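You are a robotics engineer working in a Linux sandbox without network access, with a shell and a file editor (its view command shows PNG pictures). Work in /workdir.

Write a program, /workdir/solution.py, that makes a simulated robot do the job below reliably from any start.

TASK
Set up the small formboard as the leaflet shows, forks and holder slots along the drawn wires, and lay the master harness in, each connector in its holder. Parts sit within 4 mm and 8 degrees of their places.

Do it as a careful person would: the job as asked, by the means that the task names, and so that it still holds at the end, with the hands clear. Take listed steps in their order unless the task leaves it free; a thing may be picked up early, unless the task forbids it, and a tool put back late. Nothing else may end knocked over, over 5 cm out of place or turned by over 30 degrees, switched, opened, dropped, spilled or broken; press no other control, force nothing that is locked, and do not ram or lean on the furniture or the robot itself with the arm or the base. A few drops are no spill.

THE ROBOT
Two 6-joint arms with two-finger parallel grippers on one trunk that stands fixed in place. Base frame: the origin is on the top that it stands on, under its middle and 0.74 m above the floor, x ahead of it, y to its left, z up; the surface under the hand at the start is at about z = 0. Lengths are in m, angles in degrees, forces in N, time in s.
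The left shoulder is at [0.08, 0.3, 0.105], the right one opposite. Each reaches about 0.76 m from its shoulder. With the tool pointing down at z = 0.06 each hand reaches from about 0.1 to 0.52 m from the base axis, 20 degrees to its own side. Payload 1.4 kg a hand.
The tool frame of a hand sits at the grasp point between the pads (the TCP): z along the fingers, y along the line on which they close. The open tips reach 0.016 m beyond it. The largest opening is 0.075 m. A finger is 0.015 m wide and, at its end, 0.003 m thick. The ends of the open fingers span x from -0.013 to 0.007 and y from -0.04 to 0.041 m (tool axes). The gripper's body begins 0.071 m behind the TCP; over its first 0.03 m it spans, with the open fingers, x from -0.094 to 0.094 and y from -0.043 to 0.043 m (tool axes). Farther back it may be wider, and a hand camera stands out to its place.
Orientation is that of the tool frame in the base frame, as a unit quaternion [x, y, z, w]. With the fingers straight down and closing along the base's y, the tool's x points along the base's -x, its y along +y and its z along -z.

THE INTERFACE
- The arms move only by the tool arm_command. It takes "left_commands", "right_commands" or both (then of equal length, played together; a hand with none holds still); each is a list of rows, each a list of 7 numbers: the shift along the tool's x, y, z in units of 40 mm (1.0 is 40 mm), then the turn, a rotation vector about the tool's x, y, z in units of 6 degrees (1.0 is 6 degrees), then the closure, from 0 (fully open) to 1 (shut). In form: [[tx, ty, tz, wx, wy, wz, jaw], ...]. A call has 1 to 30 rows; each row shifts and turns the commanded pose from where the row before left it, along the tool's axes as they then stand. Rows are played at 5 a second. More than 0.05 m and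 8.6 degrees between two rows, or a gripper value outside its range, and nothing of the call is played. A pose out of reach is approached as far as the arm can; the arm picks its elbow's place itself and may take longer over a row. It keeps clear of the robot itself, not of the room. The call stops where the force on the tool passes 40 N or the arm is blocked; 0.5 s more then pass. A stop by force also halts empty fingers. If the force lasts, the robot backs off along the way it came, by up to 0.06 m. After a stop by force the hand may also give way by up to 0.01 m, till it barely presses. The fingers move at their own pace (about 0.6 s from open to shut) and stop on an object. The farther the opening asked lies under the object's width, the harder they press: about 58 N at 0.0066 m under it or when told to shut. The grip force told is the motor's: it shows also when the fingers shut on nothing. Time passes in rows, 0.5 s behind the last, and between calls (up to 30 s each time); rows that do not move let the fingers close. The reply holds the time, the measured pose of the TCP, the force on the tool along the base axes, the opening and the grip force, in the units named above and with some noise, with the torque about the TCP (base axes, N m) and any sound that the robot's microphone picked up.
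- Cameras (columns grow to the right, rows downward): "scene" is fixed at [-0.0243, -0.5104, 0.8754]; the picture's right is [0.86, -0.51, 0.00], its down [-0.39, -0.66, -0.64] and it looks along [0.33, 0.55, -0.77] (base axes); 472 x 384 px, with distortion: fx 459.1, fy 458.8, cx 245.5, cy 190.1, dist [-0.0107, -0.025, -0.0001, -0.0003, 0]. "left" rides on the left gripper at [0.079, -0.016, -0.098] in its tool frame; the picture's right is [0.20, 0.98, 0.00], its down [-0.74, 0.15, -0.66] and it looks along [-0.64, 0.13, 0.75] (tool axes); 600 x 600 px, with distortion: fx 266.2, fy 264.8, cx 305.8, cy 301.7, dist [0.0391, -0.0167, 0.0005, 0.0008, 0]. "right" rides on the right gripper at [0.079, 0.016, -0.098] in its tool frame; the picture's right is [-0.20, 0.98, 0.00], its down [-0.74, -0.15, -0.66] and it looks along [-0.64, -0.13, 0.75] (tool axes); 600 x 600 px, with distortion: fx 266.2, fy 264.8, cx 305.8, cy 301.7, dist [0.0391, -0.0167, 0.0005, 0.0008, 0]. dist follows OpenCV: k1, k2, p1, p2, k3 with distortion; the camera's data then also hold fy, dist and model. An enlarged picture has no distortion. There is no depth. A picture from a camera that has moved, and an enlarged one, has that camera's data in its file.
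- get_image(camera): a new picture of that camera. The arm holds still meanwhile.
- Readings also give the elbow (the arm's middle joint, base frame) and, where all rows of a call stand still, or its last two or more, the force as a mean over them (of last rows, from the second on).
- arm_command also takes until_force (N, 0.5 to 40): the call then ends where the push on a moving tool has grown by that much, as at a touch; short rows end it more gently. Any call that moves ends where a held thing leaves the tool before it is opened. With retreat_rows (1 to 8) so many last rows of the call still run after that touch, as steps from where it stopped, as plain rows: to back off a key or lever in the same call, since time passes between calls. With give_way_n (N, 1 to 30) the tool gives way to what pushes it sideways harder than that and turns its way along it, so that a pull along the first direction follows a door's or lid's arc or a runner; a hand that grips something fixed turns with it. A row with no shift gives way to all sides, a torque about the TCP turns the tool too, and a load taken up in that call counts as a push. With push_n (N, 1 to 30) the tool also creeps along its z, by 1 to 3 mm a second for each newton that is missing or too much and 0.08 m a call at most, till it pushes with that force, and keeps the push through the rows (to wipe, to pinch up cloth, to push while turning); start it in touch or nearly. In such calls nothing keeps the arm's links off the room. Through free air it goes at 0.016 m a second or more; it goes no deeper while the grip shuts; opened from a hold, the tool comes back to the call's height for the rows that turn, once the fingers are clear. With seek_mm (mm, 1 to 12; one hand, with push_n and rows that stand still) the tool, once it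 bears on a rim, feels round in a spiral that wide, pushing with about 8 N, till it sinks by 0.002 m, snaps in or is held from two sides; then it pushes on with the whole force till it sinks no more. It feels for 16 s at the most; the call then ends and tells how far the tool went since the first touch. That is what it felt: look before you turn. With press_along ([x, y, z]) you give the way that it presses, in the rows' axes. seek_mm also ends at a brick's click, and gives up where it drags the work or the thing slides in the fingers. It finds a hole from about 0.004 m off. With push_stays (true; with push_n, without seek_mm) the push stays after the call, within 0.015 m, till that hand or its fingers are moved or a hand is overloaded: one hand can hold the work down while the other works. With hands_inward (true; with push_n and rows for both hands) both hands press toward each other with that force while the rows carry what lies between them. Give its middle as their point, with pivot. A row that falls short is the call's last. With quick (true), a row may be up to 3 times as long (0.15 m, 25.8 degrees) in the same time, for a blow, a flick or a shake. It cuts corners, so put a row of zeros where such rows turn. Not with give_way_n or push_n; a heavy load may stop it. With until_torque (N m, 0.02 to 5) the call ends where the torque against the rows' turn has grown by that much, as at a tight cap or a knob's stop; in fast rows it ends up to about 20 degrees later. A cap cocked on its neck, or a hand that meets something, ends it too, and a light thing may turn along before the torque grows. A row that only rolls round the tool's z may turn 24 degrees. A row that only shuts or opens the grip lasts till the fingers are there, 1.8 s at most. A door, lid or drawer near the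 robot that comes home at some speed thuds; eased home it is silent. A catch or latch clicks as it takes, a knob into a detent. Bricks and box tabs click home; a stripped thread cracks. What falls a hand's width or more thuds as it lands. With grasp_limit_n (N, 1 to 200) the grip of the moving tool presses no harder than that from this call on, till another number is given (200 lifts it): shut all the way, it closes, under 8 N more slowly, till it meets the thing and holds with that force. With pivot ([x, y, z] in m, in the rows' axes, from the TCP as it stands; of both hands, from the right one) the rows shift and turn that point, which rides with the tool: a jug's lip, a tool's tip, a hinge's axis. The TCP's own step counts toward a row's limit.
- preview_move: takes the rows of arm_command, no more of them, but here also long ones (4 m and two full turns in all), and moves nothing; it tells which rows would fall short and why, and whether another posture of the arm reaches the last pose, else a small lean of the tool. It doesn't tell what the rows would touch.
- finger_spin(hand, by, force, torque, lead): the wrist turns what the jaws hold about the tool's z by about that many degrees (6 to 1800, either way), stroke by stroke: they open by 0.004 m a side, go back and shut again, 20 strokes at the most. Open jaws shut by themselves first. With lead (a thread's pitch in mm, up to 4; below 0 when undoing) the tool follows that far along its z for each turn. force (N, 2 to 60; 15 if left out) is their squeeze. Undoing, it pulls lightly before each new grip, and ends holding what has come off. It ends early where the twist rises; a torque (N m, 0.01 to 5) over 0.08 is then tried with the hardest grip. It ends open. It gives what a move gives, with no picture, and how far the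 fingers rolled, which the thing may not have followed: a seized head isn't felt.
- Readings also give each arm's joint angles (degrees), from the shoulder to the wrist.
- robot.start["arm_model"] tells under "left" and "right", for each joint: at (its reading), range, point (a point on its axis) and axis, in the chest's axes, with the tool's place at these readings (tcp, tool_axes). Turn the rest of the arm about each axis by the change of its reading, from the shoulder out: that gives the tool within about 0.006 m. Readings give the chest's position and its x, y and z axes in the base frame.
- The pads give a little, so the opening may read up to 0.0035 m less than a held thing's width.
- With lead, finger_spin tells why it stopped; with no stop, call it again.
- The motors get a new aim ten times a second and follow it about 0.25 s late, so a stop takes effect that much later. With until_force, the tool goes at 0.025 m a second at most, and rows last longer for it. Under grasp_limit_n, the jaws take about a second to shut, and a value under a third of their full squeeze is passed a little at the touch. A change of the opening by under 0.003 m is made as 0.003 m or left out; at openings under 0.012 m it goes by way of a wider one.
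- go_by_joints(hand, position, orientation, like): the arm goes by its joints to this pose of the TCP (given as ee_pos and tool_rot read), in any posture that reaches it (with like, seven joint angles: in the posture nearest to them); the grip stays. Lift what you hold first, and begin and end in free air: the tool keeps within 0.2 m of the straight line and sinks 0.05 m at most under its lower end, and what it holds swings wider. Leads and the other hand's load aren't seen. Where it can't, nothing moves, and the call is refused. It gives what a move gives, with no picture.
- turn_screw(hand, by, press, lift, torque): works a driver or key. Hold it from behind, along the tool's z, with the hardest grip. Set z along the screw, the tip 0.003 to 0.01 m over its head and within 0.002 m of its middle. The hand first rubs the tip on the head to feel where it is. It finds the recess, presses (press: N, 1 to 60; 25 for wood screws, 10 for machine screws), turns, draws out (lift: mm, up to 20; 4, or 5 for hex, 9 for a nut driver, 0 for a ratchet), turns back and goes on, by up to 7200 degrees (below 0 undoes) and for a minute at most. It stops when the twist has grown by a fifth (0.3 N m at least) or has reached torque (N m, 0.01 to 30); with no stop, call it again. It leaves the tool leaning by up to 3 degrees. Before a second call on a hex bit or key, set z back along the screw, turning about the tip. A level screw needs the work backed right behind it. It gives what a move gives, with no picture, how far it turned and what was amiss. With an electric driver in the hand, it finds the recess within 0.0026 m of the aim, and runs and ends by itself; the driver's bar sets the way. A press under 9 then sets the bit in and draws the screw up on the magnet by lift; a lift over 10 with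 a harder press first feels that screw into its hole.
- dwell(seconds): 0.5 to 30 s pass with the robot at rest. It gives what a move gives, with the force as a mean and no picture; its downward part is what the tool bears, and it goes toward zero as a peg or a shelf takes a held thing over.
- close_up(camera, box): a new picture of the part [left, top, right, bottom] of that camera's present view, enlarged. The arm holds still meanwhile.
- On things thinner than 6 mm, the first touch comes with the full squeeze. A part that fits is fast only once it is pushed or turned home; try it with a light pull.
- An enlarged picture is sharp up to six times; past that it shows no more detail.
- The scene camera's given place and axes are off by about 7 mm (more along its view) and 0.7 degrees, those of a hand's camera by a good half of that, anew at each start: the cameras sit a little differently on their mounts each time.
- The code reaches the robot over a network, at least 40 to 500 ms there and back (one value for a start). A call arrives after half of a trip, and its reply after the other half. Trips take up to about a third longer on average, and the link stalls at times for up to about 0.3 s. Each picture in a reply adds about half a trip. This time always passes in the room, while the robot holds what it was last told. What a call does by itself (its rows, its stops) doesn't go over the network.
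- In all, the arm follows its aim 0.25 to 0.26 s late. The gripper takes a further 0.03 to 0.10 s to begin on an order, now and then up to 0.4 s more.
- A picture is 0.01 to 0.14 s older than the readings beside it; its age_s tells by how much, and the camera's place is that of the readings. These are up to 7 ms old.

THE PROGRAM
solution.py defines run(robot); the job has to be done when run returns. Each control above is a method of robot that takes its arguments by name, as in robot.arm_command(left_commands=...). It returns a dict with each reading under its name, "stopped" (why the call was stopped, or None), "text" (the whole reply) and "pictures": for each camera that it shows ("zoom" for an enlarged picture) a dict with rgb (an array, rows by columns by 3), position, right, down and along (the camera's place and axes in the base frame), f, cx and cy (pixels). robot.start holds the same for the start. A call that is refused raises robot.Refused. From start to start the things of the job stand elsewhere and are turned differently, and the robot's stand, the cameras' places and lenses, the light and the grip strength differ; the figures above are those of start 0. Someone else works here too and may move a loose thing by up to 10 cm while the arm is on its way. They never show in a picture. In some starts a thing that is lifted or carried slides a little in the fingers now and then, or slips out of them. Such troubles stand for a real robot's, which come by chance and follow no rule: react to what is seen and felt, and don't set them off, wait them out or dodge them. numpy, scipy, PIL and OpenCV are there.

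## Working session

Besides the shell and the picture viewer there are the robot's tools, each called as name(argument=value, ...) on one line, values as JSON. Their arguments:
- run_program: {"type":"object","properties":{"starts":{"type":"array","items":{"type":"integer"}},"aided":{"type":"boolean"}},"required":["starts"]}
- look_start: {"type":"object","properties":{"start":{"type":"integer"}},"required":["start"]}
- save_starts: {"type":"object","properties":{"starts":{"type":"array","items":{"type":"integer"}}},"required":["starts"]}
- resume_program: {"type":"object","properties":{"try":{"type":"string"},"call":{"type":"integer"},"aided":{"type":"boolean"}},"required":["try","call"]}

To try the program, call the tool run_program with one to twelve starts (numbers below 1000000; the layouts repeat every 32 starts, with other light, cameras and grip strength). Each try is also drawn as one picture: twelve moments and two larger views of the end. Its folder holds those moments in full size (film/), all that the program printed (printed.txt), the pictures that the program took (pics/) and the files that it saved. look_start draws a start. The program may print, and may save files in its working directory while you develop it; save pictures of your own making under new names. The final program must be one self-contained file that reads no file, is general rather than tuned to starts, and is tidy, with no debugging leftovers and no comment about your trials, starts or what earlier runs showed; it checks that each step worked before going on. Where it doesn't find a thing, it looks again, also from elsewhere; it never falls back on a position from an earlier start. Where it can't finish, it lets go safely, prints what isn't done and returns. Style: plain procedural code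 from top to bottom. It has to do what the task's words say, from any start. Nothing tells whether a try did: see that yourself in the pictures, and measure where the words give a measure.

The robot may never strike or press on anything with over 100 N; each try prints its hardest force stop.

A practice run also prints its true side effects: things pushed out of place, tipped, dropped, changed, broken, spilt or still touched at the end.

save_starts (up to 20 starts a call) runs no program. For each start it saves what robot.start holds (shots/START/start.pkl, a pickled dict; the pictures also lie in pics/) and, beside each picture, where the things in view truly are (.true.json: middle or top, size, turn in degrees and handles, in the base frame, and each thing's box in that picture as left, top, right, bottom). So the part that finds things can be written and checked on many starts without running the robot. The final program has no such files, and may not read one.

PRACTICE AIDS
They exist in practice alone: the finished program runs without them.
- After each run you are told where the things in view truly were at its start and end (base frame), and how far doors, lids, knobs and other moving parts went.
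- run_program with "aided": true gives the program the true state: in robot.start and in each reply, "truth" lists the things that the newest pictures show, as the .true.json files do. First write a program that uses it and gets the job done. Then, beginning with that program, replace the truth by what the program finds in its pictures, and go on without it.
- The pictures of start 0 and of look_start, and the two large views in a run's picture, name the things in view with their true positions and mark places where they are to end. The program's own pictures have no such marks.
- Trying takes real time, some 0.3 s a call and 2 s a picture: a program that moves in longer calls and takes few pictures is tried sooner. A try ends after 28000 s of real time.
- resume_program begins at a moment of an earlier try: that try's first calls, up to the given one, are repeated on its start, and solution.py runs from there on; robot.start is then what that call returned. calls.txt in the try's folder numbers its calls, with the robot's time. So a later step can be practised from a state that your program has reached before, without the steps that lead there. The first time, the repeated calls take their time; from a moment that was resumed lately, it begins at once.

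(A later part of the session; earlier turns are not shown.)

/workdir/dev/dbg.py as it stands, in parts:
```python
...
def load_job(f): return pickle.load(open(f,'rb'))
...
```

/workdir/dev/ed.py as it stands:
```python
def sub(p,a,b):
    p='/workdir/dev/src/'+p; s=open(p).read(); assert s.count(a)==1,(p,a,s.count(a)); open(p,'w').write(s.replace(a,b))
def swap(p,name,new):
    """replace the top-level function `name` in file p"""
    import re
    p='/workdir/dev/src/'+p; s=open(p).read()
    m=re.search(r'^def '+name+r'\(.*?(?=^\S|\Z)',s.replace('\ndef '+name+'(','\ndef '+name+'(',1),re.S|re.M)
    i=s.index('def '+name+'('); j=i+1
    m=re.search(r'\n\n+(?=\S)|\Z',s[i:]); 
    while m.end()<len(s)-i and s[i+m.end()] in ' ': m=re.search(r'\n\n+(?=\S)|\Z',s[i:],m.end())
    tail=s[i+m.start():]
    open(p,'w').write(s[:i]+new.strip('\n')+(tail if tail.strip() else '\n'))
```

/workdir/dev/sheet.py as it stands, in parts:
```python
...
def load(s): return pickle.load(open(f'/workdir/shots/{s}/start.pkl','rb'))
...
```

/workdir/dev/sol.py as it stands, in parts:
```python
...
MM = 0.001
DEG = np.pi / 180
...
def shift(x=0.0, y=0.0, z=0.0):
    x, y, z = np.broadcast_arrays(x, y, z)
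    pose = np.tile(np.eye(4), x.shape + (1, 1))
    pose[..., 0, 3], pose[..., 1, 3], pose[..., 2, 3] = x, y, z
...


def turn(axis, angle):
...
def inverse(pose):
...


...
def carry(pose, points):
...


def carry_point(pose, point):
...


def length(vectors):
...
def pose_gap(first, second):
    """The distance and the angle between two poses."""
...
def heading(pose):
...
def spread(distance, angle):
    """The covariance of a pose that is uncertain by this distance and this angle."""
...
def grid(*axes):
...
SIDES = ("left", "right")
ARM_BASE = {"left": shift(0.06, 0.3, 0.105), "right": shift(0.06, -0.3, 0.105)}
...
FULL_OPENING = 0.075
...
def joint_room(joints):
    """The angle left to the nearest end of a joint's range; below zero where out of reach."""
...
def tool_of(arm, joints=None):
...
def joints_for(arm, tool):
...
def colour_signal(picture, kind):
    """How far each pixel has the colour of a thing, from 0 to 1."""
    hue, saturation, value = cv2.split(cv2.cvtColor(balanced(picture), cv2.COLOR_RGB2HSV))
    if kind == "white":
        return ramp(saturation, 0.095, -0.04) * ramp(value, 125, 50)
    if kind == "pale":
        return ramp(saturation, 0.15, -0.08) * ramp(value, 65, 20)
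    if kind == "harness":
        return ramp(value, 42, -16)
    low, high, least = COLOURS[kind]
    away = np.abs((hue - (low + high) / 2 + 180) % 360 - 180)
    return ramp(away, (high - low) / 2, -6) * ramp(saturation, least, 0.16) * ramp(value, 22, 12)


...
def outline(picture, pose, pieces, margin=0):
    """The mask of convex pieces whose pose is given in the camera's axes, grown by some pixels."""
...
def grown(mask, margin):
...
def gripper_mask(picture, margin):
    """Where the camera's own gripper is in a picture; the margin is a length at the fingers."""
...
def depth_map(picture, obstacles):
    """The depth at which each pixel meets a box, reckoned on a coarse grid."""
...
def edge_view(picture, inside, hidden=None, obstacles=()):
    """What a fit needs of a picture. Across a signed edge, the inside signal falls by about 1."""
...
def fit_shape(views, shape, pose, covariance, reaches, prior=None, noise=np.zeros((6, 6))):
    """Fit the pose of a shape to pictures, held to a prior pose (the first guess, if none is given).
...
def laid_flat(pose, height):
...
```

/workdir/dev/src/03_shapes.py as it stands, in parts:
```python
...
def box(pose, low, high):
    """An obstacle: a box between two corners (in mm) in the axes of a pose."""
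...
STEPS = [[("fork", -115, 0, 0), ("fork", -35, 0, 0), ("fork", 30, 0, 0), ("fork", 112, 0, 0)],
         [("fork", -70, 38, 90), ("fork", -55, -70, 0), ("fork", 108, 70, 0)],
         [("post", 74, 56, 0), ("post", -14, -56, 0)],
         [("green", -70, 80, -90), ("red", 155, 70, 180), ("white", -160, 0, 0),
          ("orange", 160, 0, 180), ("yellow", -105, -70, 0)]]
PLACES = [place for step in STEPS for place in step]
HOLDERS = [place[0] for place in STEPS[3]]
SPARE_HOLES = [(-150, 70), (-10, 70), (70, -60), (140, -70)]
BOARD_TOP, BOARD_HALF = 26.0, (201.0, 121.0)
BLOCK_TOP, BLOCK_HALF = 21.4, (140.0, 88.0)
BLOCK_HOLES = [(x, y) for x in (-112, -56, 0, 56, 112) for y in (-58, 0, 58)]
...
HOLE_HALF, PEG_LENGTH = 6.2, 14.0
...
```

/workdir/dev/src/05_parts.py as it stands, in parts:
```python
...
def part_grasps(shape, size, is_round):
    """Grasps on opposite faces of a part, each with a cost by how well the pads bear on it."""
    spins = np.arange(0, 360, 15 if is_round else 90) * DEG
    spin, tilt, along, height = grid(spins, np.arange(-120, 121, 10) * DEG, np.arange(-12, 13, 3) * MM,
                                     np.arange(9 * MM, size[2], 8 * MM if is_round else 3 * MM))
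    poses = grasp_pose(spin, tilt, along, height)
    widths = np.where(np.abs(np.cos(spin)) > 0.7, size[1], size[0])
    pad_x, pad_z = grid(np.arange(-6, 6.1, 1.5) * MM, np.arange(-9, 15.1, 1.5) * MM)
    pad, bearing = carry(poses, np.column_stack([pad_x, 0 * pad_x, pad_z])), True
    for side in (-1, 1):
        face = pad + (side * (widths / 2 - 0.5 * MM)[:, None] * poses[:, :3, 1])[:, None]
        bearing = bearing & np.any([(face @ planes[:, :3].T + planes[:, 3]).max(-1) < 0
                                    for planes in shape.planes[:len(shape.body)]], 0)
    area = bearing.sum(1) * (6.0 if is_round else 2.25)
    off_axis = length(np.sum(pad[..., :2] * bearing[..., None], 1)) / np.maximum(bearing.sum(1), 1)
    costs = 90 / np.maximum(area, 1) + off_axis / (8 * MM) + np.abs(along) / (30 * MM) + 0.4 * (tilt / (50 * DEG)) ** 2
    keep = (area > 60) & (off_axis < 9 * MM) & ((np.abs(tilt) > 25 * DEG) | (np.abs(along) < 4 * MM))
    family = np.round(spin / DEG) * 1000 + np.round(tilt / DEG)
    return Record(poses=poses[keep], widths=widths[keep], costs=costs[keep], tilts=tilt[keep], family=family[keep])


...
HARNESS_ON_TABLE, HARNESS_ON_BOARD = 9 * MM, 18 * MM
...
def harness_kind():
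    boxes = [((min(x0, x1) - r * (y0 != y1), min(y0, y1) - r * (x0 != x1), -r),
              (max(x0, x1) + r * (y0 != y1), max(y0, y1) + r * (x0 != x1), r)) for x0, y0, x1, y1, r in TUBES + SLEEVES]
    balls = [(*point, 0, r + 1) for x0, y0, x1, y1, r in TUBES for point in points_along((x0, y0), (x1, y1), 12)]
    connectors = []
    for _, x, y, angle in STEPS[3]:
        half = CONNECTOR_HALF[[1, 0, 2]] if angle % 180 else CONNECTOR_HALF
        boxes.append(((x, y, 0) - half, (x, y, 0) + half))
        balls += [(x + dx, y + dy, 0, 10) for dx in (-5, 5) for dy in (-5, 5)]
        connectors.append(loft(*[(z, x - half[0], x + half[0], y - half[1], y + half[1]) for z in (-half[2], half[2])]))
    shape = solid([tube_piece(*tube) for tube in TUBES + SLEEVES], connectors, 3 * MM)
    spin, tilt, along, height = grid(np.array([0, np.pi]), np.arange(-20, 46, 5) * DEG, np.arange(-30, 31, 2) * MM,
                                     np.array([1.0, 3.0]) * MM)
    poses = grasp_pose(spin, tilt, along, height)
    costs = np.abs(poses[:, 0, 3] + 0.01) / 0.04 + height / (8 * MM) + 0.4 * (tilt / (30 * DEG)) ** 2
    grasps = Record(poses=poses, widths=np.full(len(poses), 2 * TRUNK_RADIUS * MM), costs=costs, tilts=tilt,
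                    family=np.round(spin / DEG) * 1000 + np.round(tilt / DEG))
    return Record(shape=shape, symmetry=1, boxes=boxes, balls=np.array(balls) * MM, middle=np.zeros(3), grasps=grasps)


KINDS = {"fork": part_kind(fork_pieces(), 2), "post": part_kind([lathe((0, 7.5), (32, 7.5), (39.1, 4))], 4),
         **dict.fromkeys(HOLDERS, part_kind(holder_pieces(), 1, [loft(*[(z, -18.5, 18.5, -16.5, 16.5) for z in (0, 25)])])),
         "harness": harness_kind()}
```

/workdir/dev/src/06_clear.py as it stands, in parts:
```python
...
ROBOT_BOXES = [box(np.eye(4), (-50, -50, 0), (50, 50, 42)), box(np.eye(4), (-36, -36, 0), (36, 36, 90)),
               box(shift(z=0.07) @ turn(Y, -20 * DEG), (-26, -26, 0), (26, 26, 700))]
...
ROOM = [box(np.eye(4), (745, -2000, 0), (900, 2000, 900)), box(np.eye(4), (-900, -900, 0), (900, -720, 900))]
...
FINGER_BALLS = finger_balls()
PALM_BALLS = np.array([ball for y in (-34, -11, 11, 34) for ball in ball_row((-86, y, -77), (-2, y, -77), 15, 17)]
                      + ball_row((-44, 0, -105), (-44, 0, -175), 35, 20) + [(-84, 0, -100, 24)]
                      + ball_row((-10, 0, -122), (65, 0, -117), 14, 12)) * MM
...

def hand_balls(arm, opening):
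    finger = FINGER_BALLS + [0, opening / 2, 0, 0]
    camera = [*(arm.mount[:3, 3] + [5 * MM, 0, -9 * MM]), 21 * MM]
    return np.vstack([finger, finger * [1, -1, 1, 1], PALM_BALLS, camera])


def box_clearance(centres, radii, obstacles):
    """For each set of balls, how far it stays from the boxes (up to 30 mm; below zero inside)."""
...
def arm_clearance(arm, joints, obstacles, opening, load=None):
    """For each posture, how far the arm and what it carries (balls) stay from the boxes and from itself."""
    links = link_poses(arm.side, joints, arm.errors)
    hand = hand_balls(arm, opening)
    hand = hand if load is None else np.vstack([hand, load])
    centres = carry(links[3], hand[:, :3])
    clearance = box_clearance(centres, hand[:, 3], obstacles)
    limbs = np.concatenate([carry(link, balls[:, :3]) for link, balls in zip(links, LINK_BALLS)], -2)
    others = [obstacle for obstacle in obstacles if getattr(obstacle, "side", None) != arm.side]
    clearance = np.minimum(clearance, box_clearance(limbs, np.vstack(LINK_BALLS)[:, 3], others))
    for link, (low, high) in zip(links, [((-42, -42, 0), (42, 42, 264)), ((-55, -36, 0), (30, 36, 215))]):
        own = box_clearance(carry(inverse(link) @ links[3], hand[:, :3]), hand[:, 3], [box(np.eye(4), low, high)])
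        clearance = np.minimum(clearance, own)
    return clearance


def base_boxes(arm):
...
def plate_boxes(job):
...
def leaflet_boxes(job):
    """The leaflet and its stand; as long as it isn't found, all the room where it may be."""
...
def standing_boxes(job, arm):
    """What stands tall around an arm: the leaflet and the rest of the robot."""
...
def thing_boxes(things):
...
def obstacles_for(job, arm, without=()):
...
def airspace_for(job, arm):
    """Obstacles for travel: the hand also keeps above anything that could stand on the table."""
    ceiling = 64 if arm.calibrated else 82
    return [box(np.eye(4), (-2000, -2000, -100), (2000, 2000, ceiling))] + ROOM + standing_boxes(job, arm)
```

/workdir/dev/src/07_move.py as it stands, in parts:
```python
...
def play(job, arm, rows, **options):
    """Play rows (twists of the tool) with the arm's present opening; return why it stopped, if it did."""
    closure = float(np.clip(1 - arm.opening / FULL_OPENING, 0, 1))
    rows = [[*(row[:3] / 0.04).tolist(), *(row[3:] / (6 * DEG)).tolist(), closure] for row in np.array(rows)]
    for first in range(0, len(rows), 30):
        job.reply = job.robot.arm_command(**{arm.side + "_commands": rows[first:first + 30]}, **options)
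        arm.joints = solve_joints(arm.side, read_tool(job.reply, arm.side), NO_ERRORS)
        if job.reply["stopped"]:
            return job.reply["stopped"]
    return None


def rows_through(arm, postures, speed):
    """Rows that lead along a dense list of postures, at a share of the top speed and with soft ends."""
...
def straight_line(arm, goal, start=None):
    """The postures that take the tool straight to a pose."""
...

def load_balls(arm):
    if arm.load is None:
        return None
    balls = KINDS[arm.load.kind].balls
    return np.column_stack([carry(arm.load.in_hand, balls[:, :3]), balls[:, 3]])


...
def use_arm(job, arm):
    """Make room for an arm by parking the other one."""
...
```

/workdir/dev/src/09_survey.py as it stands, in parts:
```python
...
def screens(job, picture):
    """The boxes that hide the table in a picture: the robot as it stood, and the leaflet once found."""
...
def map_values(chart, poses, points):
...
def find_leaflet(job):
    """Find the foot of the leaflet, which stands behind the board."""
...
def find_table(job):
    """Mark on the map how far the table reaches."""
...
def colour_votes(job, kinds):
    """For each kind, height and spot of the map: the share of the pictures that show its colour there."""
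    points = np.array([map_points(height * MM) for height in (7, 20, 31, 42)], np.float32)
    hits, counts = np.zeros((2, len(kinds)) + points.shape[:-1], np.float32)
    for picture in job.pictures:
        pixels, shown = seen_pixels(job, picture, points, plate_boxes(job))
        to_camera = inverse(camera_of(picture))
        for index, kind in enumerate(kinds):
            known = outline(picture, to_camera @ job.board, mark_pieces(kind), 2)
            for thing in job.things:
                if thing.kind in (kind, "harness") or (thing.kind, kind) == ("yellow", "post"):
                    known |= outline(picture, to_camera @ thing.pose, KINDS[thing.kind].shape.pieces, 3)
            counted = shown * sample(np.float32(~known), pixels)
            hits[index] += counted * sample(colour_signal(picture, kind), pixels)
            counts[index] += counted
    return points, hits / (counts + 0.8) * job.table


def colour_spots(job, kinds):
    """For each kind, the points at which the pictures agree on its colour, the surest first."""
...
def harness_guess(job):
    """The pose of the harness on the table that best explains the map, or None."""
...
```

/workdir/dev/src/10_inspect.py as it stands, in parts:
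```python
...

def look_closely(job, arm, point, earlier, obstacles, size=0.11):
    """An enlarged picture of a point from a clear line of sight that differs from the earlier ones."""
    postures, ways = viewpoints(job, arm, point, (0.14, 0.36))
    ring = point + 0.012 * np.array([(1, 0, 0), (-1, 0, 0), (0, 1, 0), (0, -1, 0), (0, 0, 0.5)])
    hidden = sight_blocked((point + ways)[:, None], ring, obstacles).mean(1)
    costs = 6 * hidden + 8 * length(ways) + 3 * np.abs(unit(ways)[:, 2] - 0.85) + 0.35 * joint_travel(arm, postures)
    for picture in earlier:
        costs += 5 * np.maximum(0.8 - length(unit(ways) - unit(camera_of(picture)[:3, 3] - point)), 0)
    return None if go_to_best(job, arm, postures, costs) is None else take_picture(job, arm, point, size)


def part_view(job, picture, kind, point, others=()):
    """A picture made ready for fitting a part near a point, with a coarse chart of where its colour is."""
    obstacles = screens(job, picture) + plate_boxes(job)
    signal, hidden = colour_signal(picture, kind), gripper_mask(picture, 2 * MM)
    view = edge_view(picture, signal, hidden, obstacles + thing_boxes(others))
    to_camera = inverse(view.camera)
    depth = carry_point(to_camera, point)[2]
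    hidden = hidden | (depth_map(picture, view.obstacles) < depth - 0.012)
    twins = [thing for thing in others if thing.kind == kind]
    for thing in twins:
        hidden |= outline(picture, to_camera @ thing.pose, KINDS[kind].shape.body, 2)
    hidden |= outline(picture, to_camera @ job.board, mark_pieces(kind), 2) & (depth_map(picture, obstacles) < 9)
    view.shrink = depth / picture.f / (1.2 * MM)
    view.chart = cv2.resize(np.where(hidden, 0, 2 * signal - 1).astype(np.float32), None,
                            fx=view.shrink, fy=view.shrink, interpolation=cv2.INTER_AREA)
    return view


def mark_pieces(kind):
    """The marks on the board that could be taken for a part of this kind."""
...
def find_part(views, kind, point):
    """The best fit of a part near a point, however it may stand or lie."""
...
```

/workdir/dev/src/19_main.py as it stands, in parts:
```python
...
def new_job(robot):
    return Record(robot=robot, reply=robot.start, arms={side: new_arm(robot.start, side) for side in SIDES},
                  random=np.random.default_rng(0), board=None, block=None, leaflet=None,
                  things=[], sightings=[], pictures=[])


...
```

```bash
cd /workdir/dev; python3 - <<'E'
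from ed import *
sub('05_parts.py','''    spins = np.arange(0, 360, 15 if is_round else 90) * DEG
    spin, tilt, along, height = grid(spins, np.arange(-120, 121, 10) * DEG, np.arange(-12, 13, 3) * MM,
                                     np.arange(9 * MM, size[2], 8 * MM if is_round else 3 * MM))
''','''    spin, tilt, along, height = grid(np.array([0] if is_round else [0, 90]) * DEG, np.arange(-120, 121, 10) * DEG,
                                     np.arange(-12, 13, 3) * MM, np.arange(9 * MM, size[2], (7 if is_round else 3) * MM))
''')
sub('05_parts.py','''    family = np.round(spin / DEG) * 1000 + np.round(tilt / DEG)
    return Record(poses=poses[keep], widths=widths[keep], costs=costs[keep], tilts=tilt[keep], family=family[keep])
''','''    spins = np.arange(0, 360, 15 if is_round else 180) * DEG
    return Record(poses=(turn(Z, spins)[:, None] @ poses[keep]).reshape(-1, 4, 4),
                  widths=np.tile(widths[keep], len(spins)), costs=np.tile(costs[keep], len(spins)))
''')
sub('05_parts.py','''costs=costs, tilts=tilt,
                    family=np.round(spin / DEG) * 1000 + np.round(tilt / DEG))''','costs=costs)')
sub('05_parts.py','''    keep = (area > 60) & (off_axis < 9 * MM) & ((np.abs(tilt) > 25 * DEG) | (np.abs(along) < 4 * MM))''',
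'''    keep = (area > 60) & (off_axis < 9 * MM) & (np.abs(along) < (4 + np.abs(tilt) / DEG / 6) * MM)''')
sub('09_survey.py','''            for thing in job.things:
                if thing.kind in (kind, "harness")''','''            if kind == "white":
                known |= grown(depth_map(picture, screens(job, picture)) < 9, 3)
            for thing in job.things:
                if thing.kind in (kind, "harness")''')
sub('10_inspect.py','''    twins = [thing for thing in others if thing.kind == kind]
    for thing in twins:
        hidden |= outline(picture, to_camera @ thing.pose, KINDS[kind].shape.body, 2)
    hidden |= outline(picture, to_camera @ job.board, mark_pieces(kind), 2) & (depth_map(picture, obstacles) < 9)
''','''    for thing in others:
        if thing.kind == kind:
            hidden |= outline(picture, to_camera @ thing.pose, KINDS[kind].shape.body, 2)
    hidden |= outline(picture, to_camera @ job.board, mark_pieces(kind), 2)
    if kind == "white":
        hidden |= depth_map(picture, leaflet_boxes(job)) < 9
''')
sub('10_inspect.py','''    obstacles = screens(job, picture) + plate_boxes(job)
    signal, hidden = colour_signal(picture, kind), gripper_mask(picture, 2 * MM)
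    view = edge_view(picture, signal, hidden, obstacles + thing_boxes(others))''','''    signal, hidden = colour_signal(picture, kind), gripper_mask(picture, 2 * MM)
    view = edge_view(picture, signal, hidden, screens(job, picture) + plate_boxes(job) + thing_boxes(others))''')
sub('10_inspect.py','size=0.11):','size=0.09):')
swap('06_clear.py','hand_balls','''
def hand_balls(arm):
    """The balls of a hand with its fingers shut, and how far each moves along y as they open."""
    cube = np.array(list(itertools.product((-6, 6), (-6, 6), (-20, -7)))) * MM
    camera = np.column_stack([carry(arm.mount, cube), np.full(8, 6.5 * MM)])
    balls = np.vstack([FINGER_BALLS, FINGER_BALLS * [1, -1, 1, 1], PALM_BALLS, camera])
    return balls, np.concatenate([np.repeat([0.5, -0.5], len(FINGER_BALLS)), np.zeros(len(PALM_BALLS) + 8)])
''')
sub('06_clear.py','''    hand = hand_balls(arm, opening)
    hand = hand if load is None else np.vstack([hand, load])
    centres = carry(links[3], hand[:, :3])
''','''    hand, spreading = hand_balls(arm)
    if load is not None:
        hand, spreading = np.vstack([hand, load]), np.pad(spreading, (0, len(load)))
    centres = carry(links[3], hand[:, :3]) + spreading[:, None] * (links[3][:, :3, 1] * np.reshape(opening, (-1, 1)))[:, None]
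''')
sub('06_clear.py','''        own = box_clearance(carry(inverse(link) @ links[3], hand[:, :3]), hand[:, 3], [box(np.eye(4), low, high)])
''','''        own = box_clearance(carry(inverse(link), centres[:, outer]), hand[outer, 3], [box(np.eye(4), low, high)])
''')
sub('06_clear.py','''    for link, (low, high) in zip(links''','''    outer = (spreading == 0) | (np.arange(len(hand)) % 8 == 0)
    for link, (low, high) in zip(links''')
sub('06_clear.py','''    return [box(np.eye(4), (-2000, -2000, -100), (2000, 2000, ceiling))] + ROOM + standing_boxes(job, arm)''',
'''    tall = [thing for thing in job.things if thing.pose[2, 3] > 0.018]
    return [box(np.eye(4), (-2000, -2000, -100), (2000, 2000, ceiling))] + ROOM + standing_boxes(job, arm) + thing_boxes(tall)''')
sub('07_move.py','''    closure = float(np.clip(1 - arm.opening / FULL_OPENING, 0, 1))''','''    closure = float(np.clip(1 - arm.opening / FULL_OPENING, 0, 1)) if arm.load is None else 1.0''')
sub('07_move.py','''def load_balls(arm):''','''def follow(job, arm, poses, speed=0.35, **options):
    """Take the tool along straight lines through poses; return why it stopped, if it did."""
    path = np.vstack([arm.joints] + [straight_line(arm, goal, start)[1:] for start, goal in zip([None, *poses], poses)])
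    if joint_room(path).min() < -3 * DEG:
        return "out of reach"
    return play(job, arm, rows_through(arm, path, speed) + [np.zeros(6)], **options)


def settle(job, arm, goal, tolerance=0.7 * MM):
    """Make up for what the soft joints have left between the tool and its goal; return what is left."""
    for _ in range(3):
        distance, angle = pose_gap(tool_of(arm), goal)
        if distance + 0.04 * angle < tolerance + 0.3 * MM or follow(job, arm, [goal]):
            break
    return pose_gap(tool_of(arm), goal)[0]


def load_balls(arm):''')
E
cat >> src/10_inspect.py <<'E'


def middle_of(thing):
    return carry_point(thing.pose, KINDS[thing.kind].middle)


def others_than(job, thing):
    return [other for other in job.things if other is not thing]


def holes(job):
    """The holes in which a part may wait: each as its plate and its pose on that plate."""
    return ([("block", shift(x * MM, y * MM)) for x, y in BLOCK_HOLES if job.block is not None]
            + [("board", shift(x * MM, y * MM)) for x, y in SPARE_HOLES])


def at_rest(job, kind, pose):
    """A measured pose, set right by what is known of resting: upright in a hole, or touching the table."""
    tilt = np.arccos(np.clip(pose[2, 2], -1, 1))
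    for plate, hole in holes(job) + [("board", shift(x * MM, y * MM)) for _, x, y, _ in PLACES]:
        seat = getattr(job, plate) @ hole
        if tilt < 5 * DEG and length(seat[:3, 3] - pose[:3, 3]) < 4 * MM:
            return seat @ turn(Z, np.round(heading(inverse(seat) @ pose) / (90 * DEG)) * 90 * DEG)
    if tilt < 4 * DEG and pose[2, 3] < (PEG_LENGTH + 6) * MM:
        return laid_flat(pose, PEG_LENGTH * MM)
    lowest = carry(pose, np.vstack(KINDS[kind].shape.pieces))[:, 2].min()
    return shift(z=-lowest) @ pose if lowest < 3 * MM else pose


def is_convincing(fit, kind):
    return fit.match > 0.5 and fit.cover > len(fit.sights) * {"fork": 170, "post": 110}.get(kind, 300)


def nearest_arms(job, point):
    return sorted(job.arms.values(), key=lambda arm: length(point - ARM_BASE[arm.side][:3, 3]))


def inspect(job, kind, point, arms=None):
    """Look at a point from several sides; return the part of this kind that is there, or None."""
    pictures, fit = [], None
    for arm in arms or nearest_arms(job, point):
        use_arm(job, arm)
        for _ in range(3):
            picture = look_closely(job, arm, point, pictures, plate_boxes(job) + thing_boxes(job.things))
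            if picture is None:
                break
            pictures.append(picture)
            views = [part_view(job, picture, kind, point, job.things) for picture in pictures]
            if all((view.chart > 0).sum() < 40 for view in views):
                return None
            if len(views) > 1:
                fit = find_part(views, kind, point)
                if is_convincing(fit, kind) and fit.match > 0.6:
                    break
        if fit is not None:
            break
    if fit is None or not is_convincing(fit, kind):
        return None
    thing = Record(kind=kind, pose=at_rest(job, kind, fit.pose), place=None, moves=0)
    if all(length(middle_of(thing) - middle_of(other)) > 0.011 for other in job.things if other.kind != "harness"):
        job.things.append(thing)
        return thing
    return None


def harness_view(job, picture, obstacles):
    """A picture made ready for fitting the harness: its tubes are black, and its connectors have edges."""
    return edge_view(picture, colour_signal(picture, "harness"), gripper_mask(picture, 2 * MM), obstacles)


def find_harness(job):
    """Find the harness on the table from the wide pictures."""
    guess = harness_guess(job)
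    if guess is not None:
        views = [harness_view(job, picture, screens(job, picture) + plate_boxes(job)) for picture in job.pictures]
        fit = fit_shape(views, KINDS["harness"].shape, guess, spread([4 * MM, 4 * MM, MM], [0.3 * DEG, 0.3 * DEG, 2 * DEG]),
                        (6, 4, 3, 2), noise=spread(MM, 0.1 * DEG))
        if fit.match > 0.3 and fit.count > 150:
            job.things.append(Record(kind="harness", pose=laid_flat(fit.pose, HARNESS_ON_TABLE), place=None, moves=0))


def missing_kinds(job):
    """The kinds of all things that haven't been found, once for each."""
    missing = [place[0] for place in PLACES] + ["harness"]
    for thing in job.things + [arm.load for arm in job.arms.values() if arm.load is not None]:
        missing.remove(thing.kind)
    return missing


def find_missing(job):
    """Inspect the spots at which the wide pictures show the colour of something that is missing."""
    if "harness" in missing_kinds(job):
        find_harness(job)
    for group in (HOLDERS + ["fork"], ["post"]):
        kinds = [kind for kind in group if kind in missing_kinds(job)]
        spots = colour_spots(job, kinds) if kinds else {}
        for _ in range(4):
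            missing = missing_kinds(job)
            batch = [(kind, spots[kind].pop(0).point) for kind in kinds for _ in range(missing.count(kind)) if spots[kind]]
            for kind, point in sorted(batch, key=lambda spot: np.arctan2(spot[1][1], spot[1][0] + 0.2)):
                if all(length(point - middle_of(thing)) > (0.04 if thing.kind == kind else 0.015) or kind not in batch
                       for thing in job.things):
                    inspect(job, kind, point)
E
cat > src/11_plan.py <<'E'


# ---------------------------------------------------------------- planning a move

LIFTS = np.array([0, 10, 22, 38, 55, 72]) * MM
LEAST_GAP, LEAST_CLEARANCE = 3.5 * MM, 1.2 * MM
EXTRA_MOVE, UNKNOWN_WAY_ON = 2.5, 12.0


def way_up(tools):
    """The poses through which the tool leaves a grasp: straight up, and then backward too."""
    ways = np.repeat(tools[..., None, :, :], len(LIFTS), -3)
    ways[..., 2, 3] += LIFTS
    ways[..., :2, 3] -= 0.7 * np.maximum(LIFTS - 0.038, 0)[:, None] * ways[..., :2, 2]
    return ways


def stance_clearance(arm, tools, widths, gap, obstacles):
    """How clear the arm stays at each grasp and on its way there, and the room left in its joints."""
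    joints = joints_for(arm, way_up(tools))
    room = joint_room(joints).min(1)
    clearance = np.where(room > 0, 0.03, -1.0)
    for step, opened in [(0, 1), (0, 0), (1, 0)] + [(step, 1) for step in range(1, len(LIFTS))]:
        alive = np.flatnonzero(clearance > 0)
        for part in np.array_split(alive, len(alive) // 400 + 1) if len(alive) else []:
            clearance[part] = np.minimum(clearance[part], arm_clearance(
                arm, joints[part, step], obstacles, widths[part] + 2 * gap * opened))
    return clearance, room


def stance_costs(arm, poses, holds, obstacles):
    """What it costs to stand at each of a thing's poses with each hold; infinite where that can't be."""
    tools = (poses[:, None] @ holds.poses).reshape(-1, 4, 4)
    widths, costs = np.tile(holds.widths, len(poses)), np.full(len(tools), np.inf)
    likely = (tools[:, 2, 2] < -0.3) & (np.abs(tools[:, 2, 1]) < 0.85)
    likely[likely] = joint_room(joints_for(arm, tools[likely])) > 0
    if likely.any():
        clearance, room = stance_clearance(arm, tools[likely], widths[likely], LEAST_GAP, obstacles)
        costs[likely] = np.where(clearance < LEAST_CLEARANCE, np.inf, 2.5 * np.maximum(1 - clearance / 0.008, 0) ** 2
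                                 + np.maximum(1 - room / (8 * DEG), 0) + 2 * np.abs(tools[likely, 2, 1]))
    return costs.reshape(len(poses), len(holds.poses))


def some_of(holds, chosen):
    return Record(poses=holds.poses[chosen], widths=holds.widths[chosen], costs=holds.costs[chosen])


def holds_at(arm, pose, holds, obstacles):
    """Those of the holds that an arm can take on a thing at this pose, with that cost added."""
    costs = holds.costs + stance_costs(arm, pose[None], holds, obstacles)[0]
    return some_of(Record(poses=holds.poses, widths=holds.widths, costs=costs), np.isfinite(costs))


def varied(holds, count):
    """A few of the holds: cheap ones that differ from each other."""
    costs, chosen = holds.costs.copy(), []
    while len(chosen) < min(count, len(costs)):
        chosen.append(costs.argmin())
        distance, angle = pose_gap(holds.poses[chosen[-1]], holds.poses)
        costs += 3 * np.exp(-(distance / 0.007) ** 2 - (angle / (16 * DEG)) ** 2)
        costs[chosen[-1]] = np.inf
    return some_of(holds, np.array(chosen, int))


def hole_stops(job, thing, plate, hole, count):
    """The ways in which a thing can sit in a hole, as stops: each has a plate and a pose on it."""
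    return [Record(plate=plate, pose=hole @ turn(Z, 2 * np.pi * index / count), place=None, cost=0.0)
            for index in range(count)]


def place_stops(job, thing, place):
    kind, x, y, angle = place
    pose = shift(x * MM, y * MM, HARNESS_ON_BOARD * (kind == "harness")) @ turn(Z, angle * DEG)
    stops = hole_stops(job, thing, "board", pose, KINDS[kind].symmetry)
    for stop in stops:
        stop.place = place
    return stops


def stop_poses(job, stops):
    return np.array([stop.pose if stop.plate is None else getattr(job, stop.plate) @ stop.pose for stop in stops])


def has_room(kind, poses, obstacles, margin):
    """Whether a thing at each pose would keep this far from everything but what it rests on."""
    balls = KINDS[kind].balls
    return box_clearance(carry(poses, balls[:, :3]), balls[:, 3], obstacles) > margin


def on_table(job, kind, poses):
    inland = cv2.erode(job.table, np.ones((15, 15), np.uint8), borderValue=0).astype(np.float32)
    return map_values(inland, poses, KINDS[kind].balls[::6, :3] / MM).min(1) > 0.5


def floor_obstacles(job, thing):
    bases = [obstacle for arm in job.arms.values() for obstacle in base_boxes(arm)]
    return ROBOT_BOXES + bases + leaflet_boxes(job) + plate_boxes(job) + thing_boxes(others_than(job, thing))


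def waiting_stops(job, thing):
    """Where a thing can wait to be grasped anew: a part in a free hole, the harness on the table."""
    if thing.kind == "harness":
        x, y, angle = grid(np.arange(0.2, 0.46, 0.06), np.arange(-0.4, 0.7, 0.05), np.arange(0, 360, 20) * DEG)
        poses = shift(x, y, HARNESS_ON_TABLE) @ turn(Z, angle)
        poses = poses[on_table(job, "harness", poses) & has_room("harness", poses, floor_obstacles(job, thing), 0.02)]
        return [Record(plate=None, pose=pose, place=None, cost=2 * length(pose[:3, 3] - thing.pose[:3, 3])) for pose in poses]
    stops = [stop for plate, hole in holes(job) for stop in hole_stops(job, thing, plate, hole, 4)]
    poses = stop_poses(job, stops)
    free = has_room(thing.kind, poses, thing_boxes(others_than(job, thing)), 0.012)
    for stop in stops:
        stop.cost = 0.5 * (stop.plate == "board")
    return [stop for stop, pose, fits in zip(stops, poses, free) if fits and length(pose[:3, 3] - thing.pose[:3, 3]) > 0.01]


def lying_stops(job, thing, spins):
    """Free spots on the table where a part could lie with its peg pointing away from an arm."""
    corners, stops = np.vstack(KINDS[thing.kind].shape.pieces), []
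    for arm in job.arms.values():
        bearing, reach, swing = grid(np.arange(-100, 101, 8) * DEG, np.arange(0.2, 0.56, 0.04), np.array([-45, 0, 45]) * DEG)
        spots = shift(*ARM_BASE[arm.side][:2, 3]) @ turn(Z, bearing) @ shift(reach) @ turn(Z, swing)
        runway = np.array([(x, y, 0.0) for x in (0.02, -0.02, -0.06, -0.1, -0.14) for y in (-0.015, 0.015)])
        clearance = box_clearance(carry(spots, runway), np.full(len(runway), 0.012), floor_obstacles(job, thing))
        costs = 100 * (0.03 - clearance) + 2 * length(spots[:, :3, 3] - thing.pose[:3, 3]) + np.abs(swing) / 2
        costs[(clearance < 0.005) | ~on_table(job, thing.kind, spots)] = np.inf
        for index, spin in itertools.product(np.argsort(costs)[:12], spins):
            pose = spots[index] @ turn(Y, -90 * DEG) @ turn(Z, spin) @ shift(*-KINDS[thing.kind].middle)
            if np.isfinite(costs[index]):
                stops.append(Record(plate=None, pose=shift(z=-carry(pose, corners)[:, 2].min()) @ pose, place=None,
                                    cost=costs[index], arm=arm))
    return stops


def cheapest_move(job, thing, options, stops, onward=0.0):
    """The cheapest of the options (an arm and its holds) that takes a thing to one of the stops, or None."""
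    best = None
    for arm, holds in options if stops else []:
        costs = holds.costs + stance_costs(arm, stop_poses(job, stops), holds, obstacles_for(job, arm, [thing]))
        costs = costs + np.reshape(onward + np.array([stop.cost for stop in stops]), (-1, 1))
        if costs.size and costs.min() < (np.inf if best is None else best.cost):
            stop, hold = np.unravel_index(costs.argmin(), costs.shape)
            best = Record(thing=thing, arm=arm, grasp=holds.poses[hold], width=holds.widths[hold], stop=stops[stop],
                          cost=costs.min())
    return best


def pick_options(job, thing):
    return [(arm, holds_at(arm, thing.pose, KINDS[thing.kind].grasps, obstacles_for(job, arm, [thing])))
            for arm in job.arms.values()]


def move_by_waiting_stop(job, thing, options, place):
    """The best move to a stop from which the thing can go on to its place."""
    stops = waiting_stops(job, thing)
    onward = np.full(len(stops), UNKNOWN_WAY_ON)
    for arm in job.arms.values() if stops else []:
        obstacles = obstacles_for(job, arm, [thing])
        for goal in stop_poses(job, place_stops(job, thing, place)[:1 if thing.kind == "post" else 2]):
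            holds = varied(holds_at(arm, goal, KINDS[thing.kind].grasps, obstacles), 10)
            costs = holds.costs + stance_costs(arm, stop_poses(job, stops), holds, obstacles)
            onward = np.minimum(onward, costs.min(1, initial=np.inf))
    options = [(arm, varied(holds, 30)) for arm, holds in options]
    return cheapest_move(job, thing, options, stops, onward + EXTRA_MOVE * (1 + thing.moves))


def move_by_lying_stop(job, thing, options):
    """The best move that lays a part down where it can be grasped so as to stand it up."""
    options = [(arm, varied(holds, 12)) for arm, holds in options]
    spins = {round(np.arctan2(pose[0, 1], pose[1, 1]) / DEG) % 180 for _, holds in options for pose in holds.poses}
    stops = lying_stops(job, thing, np.array([spin + flip for spin in spins for flip in (0, 180)]) * DEG)
    grasps = KINDS[thing.kind].grasps
    steep = some_of(grasps, np.abs(grasps.poses[:, 2, 2] + np.cos(40 * DEG)) < 0.01)
    onward = [holds_at(stop.arm, stop.pose, some_of(steep, np.abs((stop.pose @ steep.poses)[:, 2, 1]) < 0.1),
                       obstacles_for(job, stop.arm, [thing])).costs.min(initial=np.inf) for stop in stops]
    return cheapest_move(job, thing, options, stops, np.array(onward) + UNKNOWN_WAY_ON + EXTRA_MOVE * (1 + thing.moves))


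def plan_move(job, thing, options, places):
    """The next move for a thing: straight to one of the places if that is good enough, else to a stop."""
    if not any(len(holds.costs) for _, holds in options):
        return None
    moves = [cheapest_move(job, thing, options, [stop for place in places for stop in place_stops(job, thing, place)])]
    least = min(holds.costs.min(initial=np.inf) for _, holds in options)
    if moves[0] is None or moves[0].cost > least + 1.5 + EXTRA_MOVE * (1 + thing.moves):
        moves.append(move_by_waiting_stop(job, thing, options, places[0]))
    if not any(moves) and thing.kind != "harness":
        moves.append(move_by_lying_stop(job, thing, options))
    return min(filter(None, moves), key=lambda move: move.cost, default=None)
E
python3 - <<'E'
from ed import *
sub('10_inspect.py','''                if all(length(point - middle_of(thing)) > (0.04 if thing.kind == kind else 0.015) or kind not in batch
                       for thing in job.things):
                    inspect(job, kind, point)''','''                if all(length(point - middle_of(thing)) > 0.015 for thing in job.things):
                    inspect(job, kind, point)''')
sub('19_main.py','leaflet=None,','leaflet=None, table=None,')
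E
python3 build.py; cat > plantest.py <<'E'
import time; t0=time.time()
exec(open('/workdir/dev/dbg.py').read())
print(time.time()-t0,{k:len(v.grasps.poses) for k,v in KINDS.items()})
PARK={s:np.array([20*(1 if s=='left' else -1),-35,110,80,0,0])*DEG for s in SIDES}
def describe(m):
    T=m.thing.pose@m.grasp; S=stop_poses(job,[m.stop])[0]; U=S@m.grasp
    tl=lambda T:round(np.degrees(np.arccos(-T[2,2]))*(-1 if T[2,0]>0 else 1))
    return f"{m.thing.kind} {np.round(m.thing.pose[:2,3],2)} t{np.degrees(np.arccos(m.thing.pose[2,2].clip(-1,1))):.0f} {m.arm.side[0]} w{m.width*1000:.0f} tool {tl(T)}>{tl(U)} -> {m.stop.place or m.stop.plate} {np.round(S[:2,3],2)} c{m.cost:.1f}"
for r in map(int,sys.argv[1:]):
    job=load_job(f'/workdir/runs/009_start{r}/job.pkl')
    job.board[2,3]=BOARD_TOP*MM; job.block[2,3]=BLOCK_TOP*MM
    if job.leaflet is None: find_leaflet(job)
    find_table(job); find_harness(job)
    for _,kind,t,pose,m in pickle.load(open(f'/tmp/fits{r}.pkl','rb')):
        if m>0.3: job.things.append(Record(kind=kind,pose=at_rest(job,kind,pose),place=None,moves=0))
    for s in SIDES: job.arms[s].joints=PARK[s]
    print('start',r,missing_kinds(job))
    for step in STEPS+[[('harness',0,0,0)]]:
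        todo=list(step)
        for n in range(20):
            t0=time.time(); moves=[]
            for th in job.things:
                pl=[p for p in todo if p[0]==th.kind]
                if th.place is None and pl: moves.append(plan_move(job,th,pick_options(job,th),pl))
            m=min(filter(None,moves),key=lambda m:m.cost-100*(m.thing.moves>0),default=None)
            if m is None: 
                if moves: print('  STUCK',[(t.kind,np.round(t.pose[:3,3],2)) for t in job.things if t.place is None and t.kind in [p[0] for p in todo]])
                break
            print('  ',describe(m),'%.1fs'%(time.time()-t0),flush=True)
            m.thing.pose=stop_poses(job,[m.stop])[0]; m.thing.moves+=1; m.thing.place=m.stop.place
            if m.stop.place: todo.remove(m.stop.place)
E
timeout 550 python3 plantest.py 14 > /tmp/a.txt 2>&1 & timeout 550 python3 plantest.py 24; wait; cat /tmp/a.txt
```

```text
1.481377124786377 {'fork': 6260, 'post': 14928, 'green': 2594, 'red': 2594, 'white': 2594, 'orange': 2594, 'yellow': 2594, 'harness': 1736}
start 24 []
   fork [0.16 0.06] t0 l w23 tool 0>0 -> ('fork', -115, 0, 0) [0.32 0.32] c0.3 8.3s
   fork [0.11 0.05] t0 l w23 tool 0>0 -> ('fork', -35, 0, 0) [0.32 0.24] c0.3 5.5s
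   fork [0.46 0.19] t0 l w23 tool 10>10 -> ('fork', 30, 0, 0) [0.32 0.17] c0.4 5.3s
   fork [ 0.52 -0.16] t0 r w23 tool 30>30 -> ('fork', 112, 0, 0) [0.32 0.09] c0.6 4.3s
   fork [ 0.54 -0.12] t0 r w23 tool 30>30 -> ('fork', 108, 70, 0) [0.39 0.1 ] c0.6 1.8s
   fork [ 0.11 -0.2 ] t0 l w23 tool 50>50 -> ('fork', -70, 38, 90) [0.36 0.27] c1.0 0.9s
   fork [ 0.34 -0.02] t54 r w23 tool 24>-30 -> block [ 0.23 -0.07] c4.9 2.4s
   fork [ 0.23 -0.07] t0 l w23 tool -10>-10 -> ('fork', -55, -70, 0) [0.25 0.26] c0.4 1.6s
   post [ 0.29 -0.29] t0 r w15 tool 40>40 -> ('post', 74, 56, 0) [0.38 0.13] c0.6 2.8s
   post [ 0.56 -0.05] t0 r w15 tool 50>50 -> ('post', -14, -56, 0) [0.27 0.22] c0.8 0.5s
   orange [0.47 0.05] t0 l w33 tool 20>20 -> ('orange', 160, 0, 180) [0.32 0.04] c0.5 3.2s
   red [ 0.39 -0.29] t0 r w33 tool 30>30 -> ('red', 155, 70, 180) [0.39 0.05] c0.6 3.0s
   green [ 0.18 -0.13] t90 l w33 tool 50>-40 -> block [ 0.23 -0.07] c3.9 2.7s
   green [ 0.23 -0.07] t0 l w33 tool 20>20 -> ('green', -70, 80, -90) [0.4  0.27] c0.5 2.2s
   white [ 0.27 -0.02] t23 r w37 tool 27>50 -> block [ 0.23 -0.07] c5.2 1.7s
   white [ 0.23 -0.07] t0 l w33 tool 10>10 -> ('white', -160, 0, 0) [0.32 0.36] c0.5 1.0s
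   yellow [ 0.46 -0.02] t35 l w37 tool 35>0 -> board [0.39 0.35] c6.0 0.6s
   yellow [0.39 0.35] t0 l w33 tool 0>0 -> ('yellow', -105, -70, 0) [0.25 0.31] c0.5 0.3s
   harness [0.43 0.59] t0 l w9 tool 15>15 -> ('harness', 0, 0, 0) [0.32 0.2 ] c1.6 0.4s
1.499549150466919 {'fork': 6260, 'post': 14928, 'green': 2594, 'red': 2594, 'white': 2594, 'orange': 2594, 'yellow': 2594, 'harness': 1736}
start 14 []
   fork [ 0.4  -0.38] t0 r w23 tool 10>10 -> ('fork', 112, 0, 0) [ 0.33 -0.02] c0.4 8.9s
   fork [ 0.13 -0.17] t0 r w23 tool 20>20 -> ('fork', 30, 0, 0) [0.33 0.07] c0.5 7.3s
   fork [ 0.57 -0.2 ] t0 r w23 tool 30>30 -> ('fork', -35, 0, 0) [0.33 0.13] c0.6 5.6s
   fork [ 0.34 -0.13] t0 r w23 tool 40>40 -> ('fork', -115, 0, 0) [0.33 0.21] c0.7 6.6s
   fork [ 0.48 -0.11] t0 r w23 tool 20>20 -> ('fork', -55, -70, 0) [0.26 0.15] c0.5 4.9s
   fork [ 0.35 -0.35] t90 r w14 tool -40>50 -> ('fork', 108, 70, 0) [ 0.4  -0.01] c6.0 3.8s
   fork [ 0.18 -0.03] t89 l w23 tool 19>20 -> None [0.47 0.39] c21.2 3.5s
   fork [0.47 0.39] t90 l w23 tool 50>-40 -> board [0.4  0.11] c8.7 1.8s
   fork [0.4  0.11] t0 l w23 tool 20>20 -> ('fork', -70, 38, 90) [0.37 0.17] c0.5 1.1s
   post [0.1  0.06] t0 l w15 tool 0>0 -> ('post', -14, -56, 0) [0.27 0.11] c0.3 9.3s
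   post [ 0.48 -0.07] t0 r w15 tool 20>20 -> ('post', 74, 56, 0) [0.38 0.02] c0.4 1.9s
   orange [ 0.13 -0.08] t0 r w33 tool 10>10 -> ('orange', 160, 0, 180) [ 0.33 -0.06] c0.5 3.7s
   white [ 0.27 -0.41] t0 r w33 tool 50>50 -> ('white', -160, 0, 0) [0.33 0.26] c2.4 3.2s
   green [ 0.05 -0.15] t0 l w33 tool 30>30 -> ('green', -70, 80, -90) [0.41 0.17] c2.6 3.0s
   yellow [ 0.51 -0.18] t0 r w33 tool 20>20 -> block [ 0.35 -0.3 ] c4.4 2.7s
   yellow [ 0.35 -0.3 ] t0 r w33 tool 30>30 -> ('yellow', -105, -70, 0) [0.26 0.2 ] c0.9 1.8s
   red [ 0.51 -0.32] t90 r w37 tool 10>10 -> None [ 0.14 -0.02] c19.7 1.5s
   red [ 0.14 -0.02] t90 l w37 tool 50>-40 -> board [0.4  0.25] c9.1 0.7s
   red [0.4  0.25] t0 l w33 tool 30>30 -> ('red', 155, 70, 180) [ 0.4  -0.06] c0.7 0.3s
   harness [0.3  0.52] t0 l w9 tool 0>0 -> None [0.32 0.5 ] c6.2 2.6s
   harness [0.32 0.5 ] t0 l w9 tool 5>5 -> ('harness', 0, 0, 0) [0.33 0.1 ] c1.5 0.8s
```

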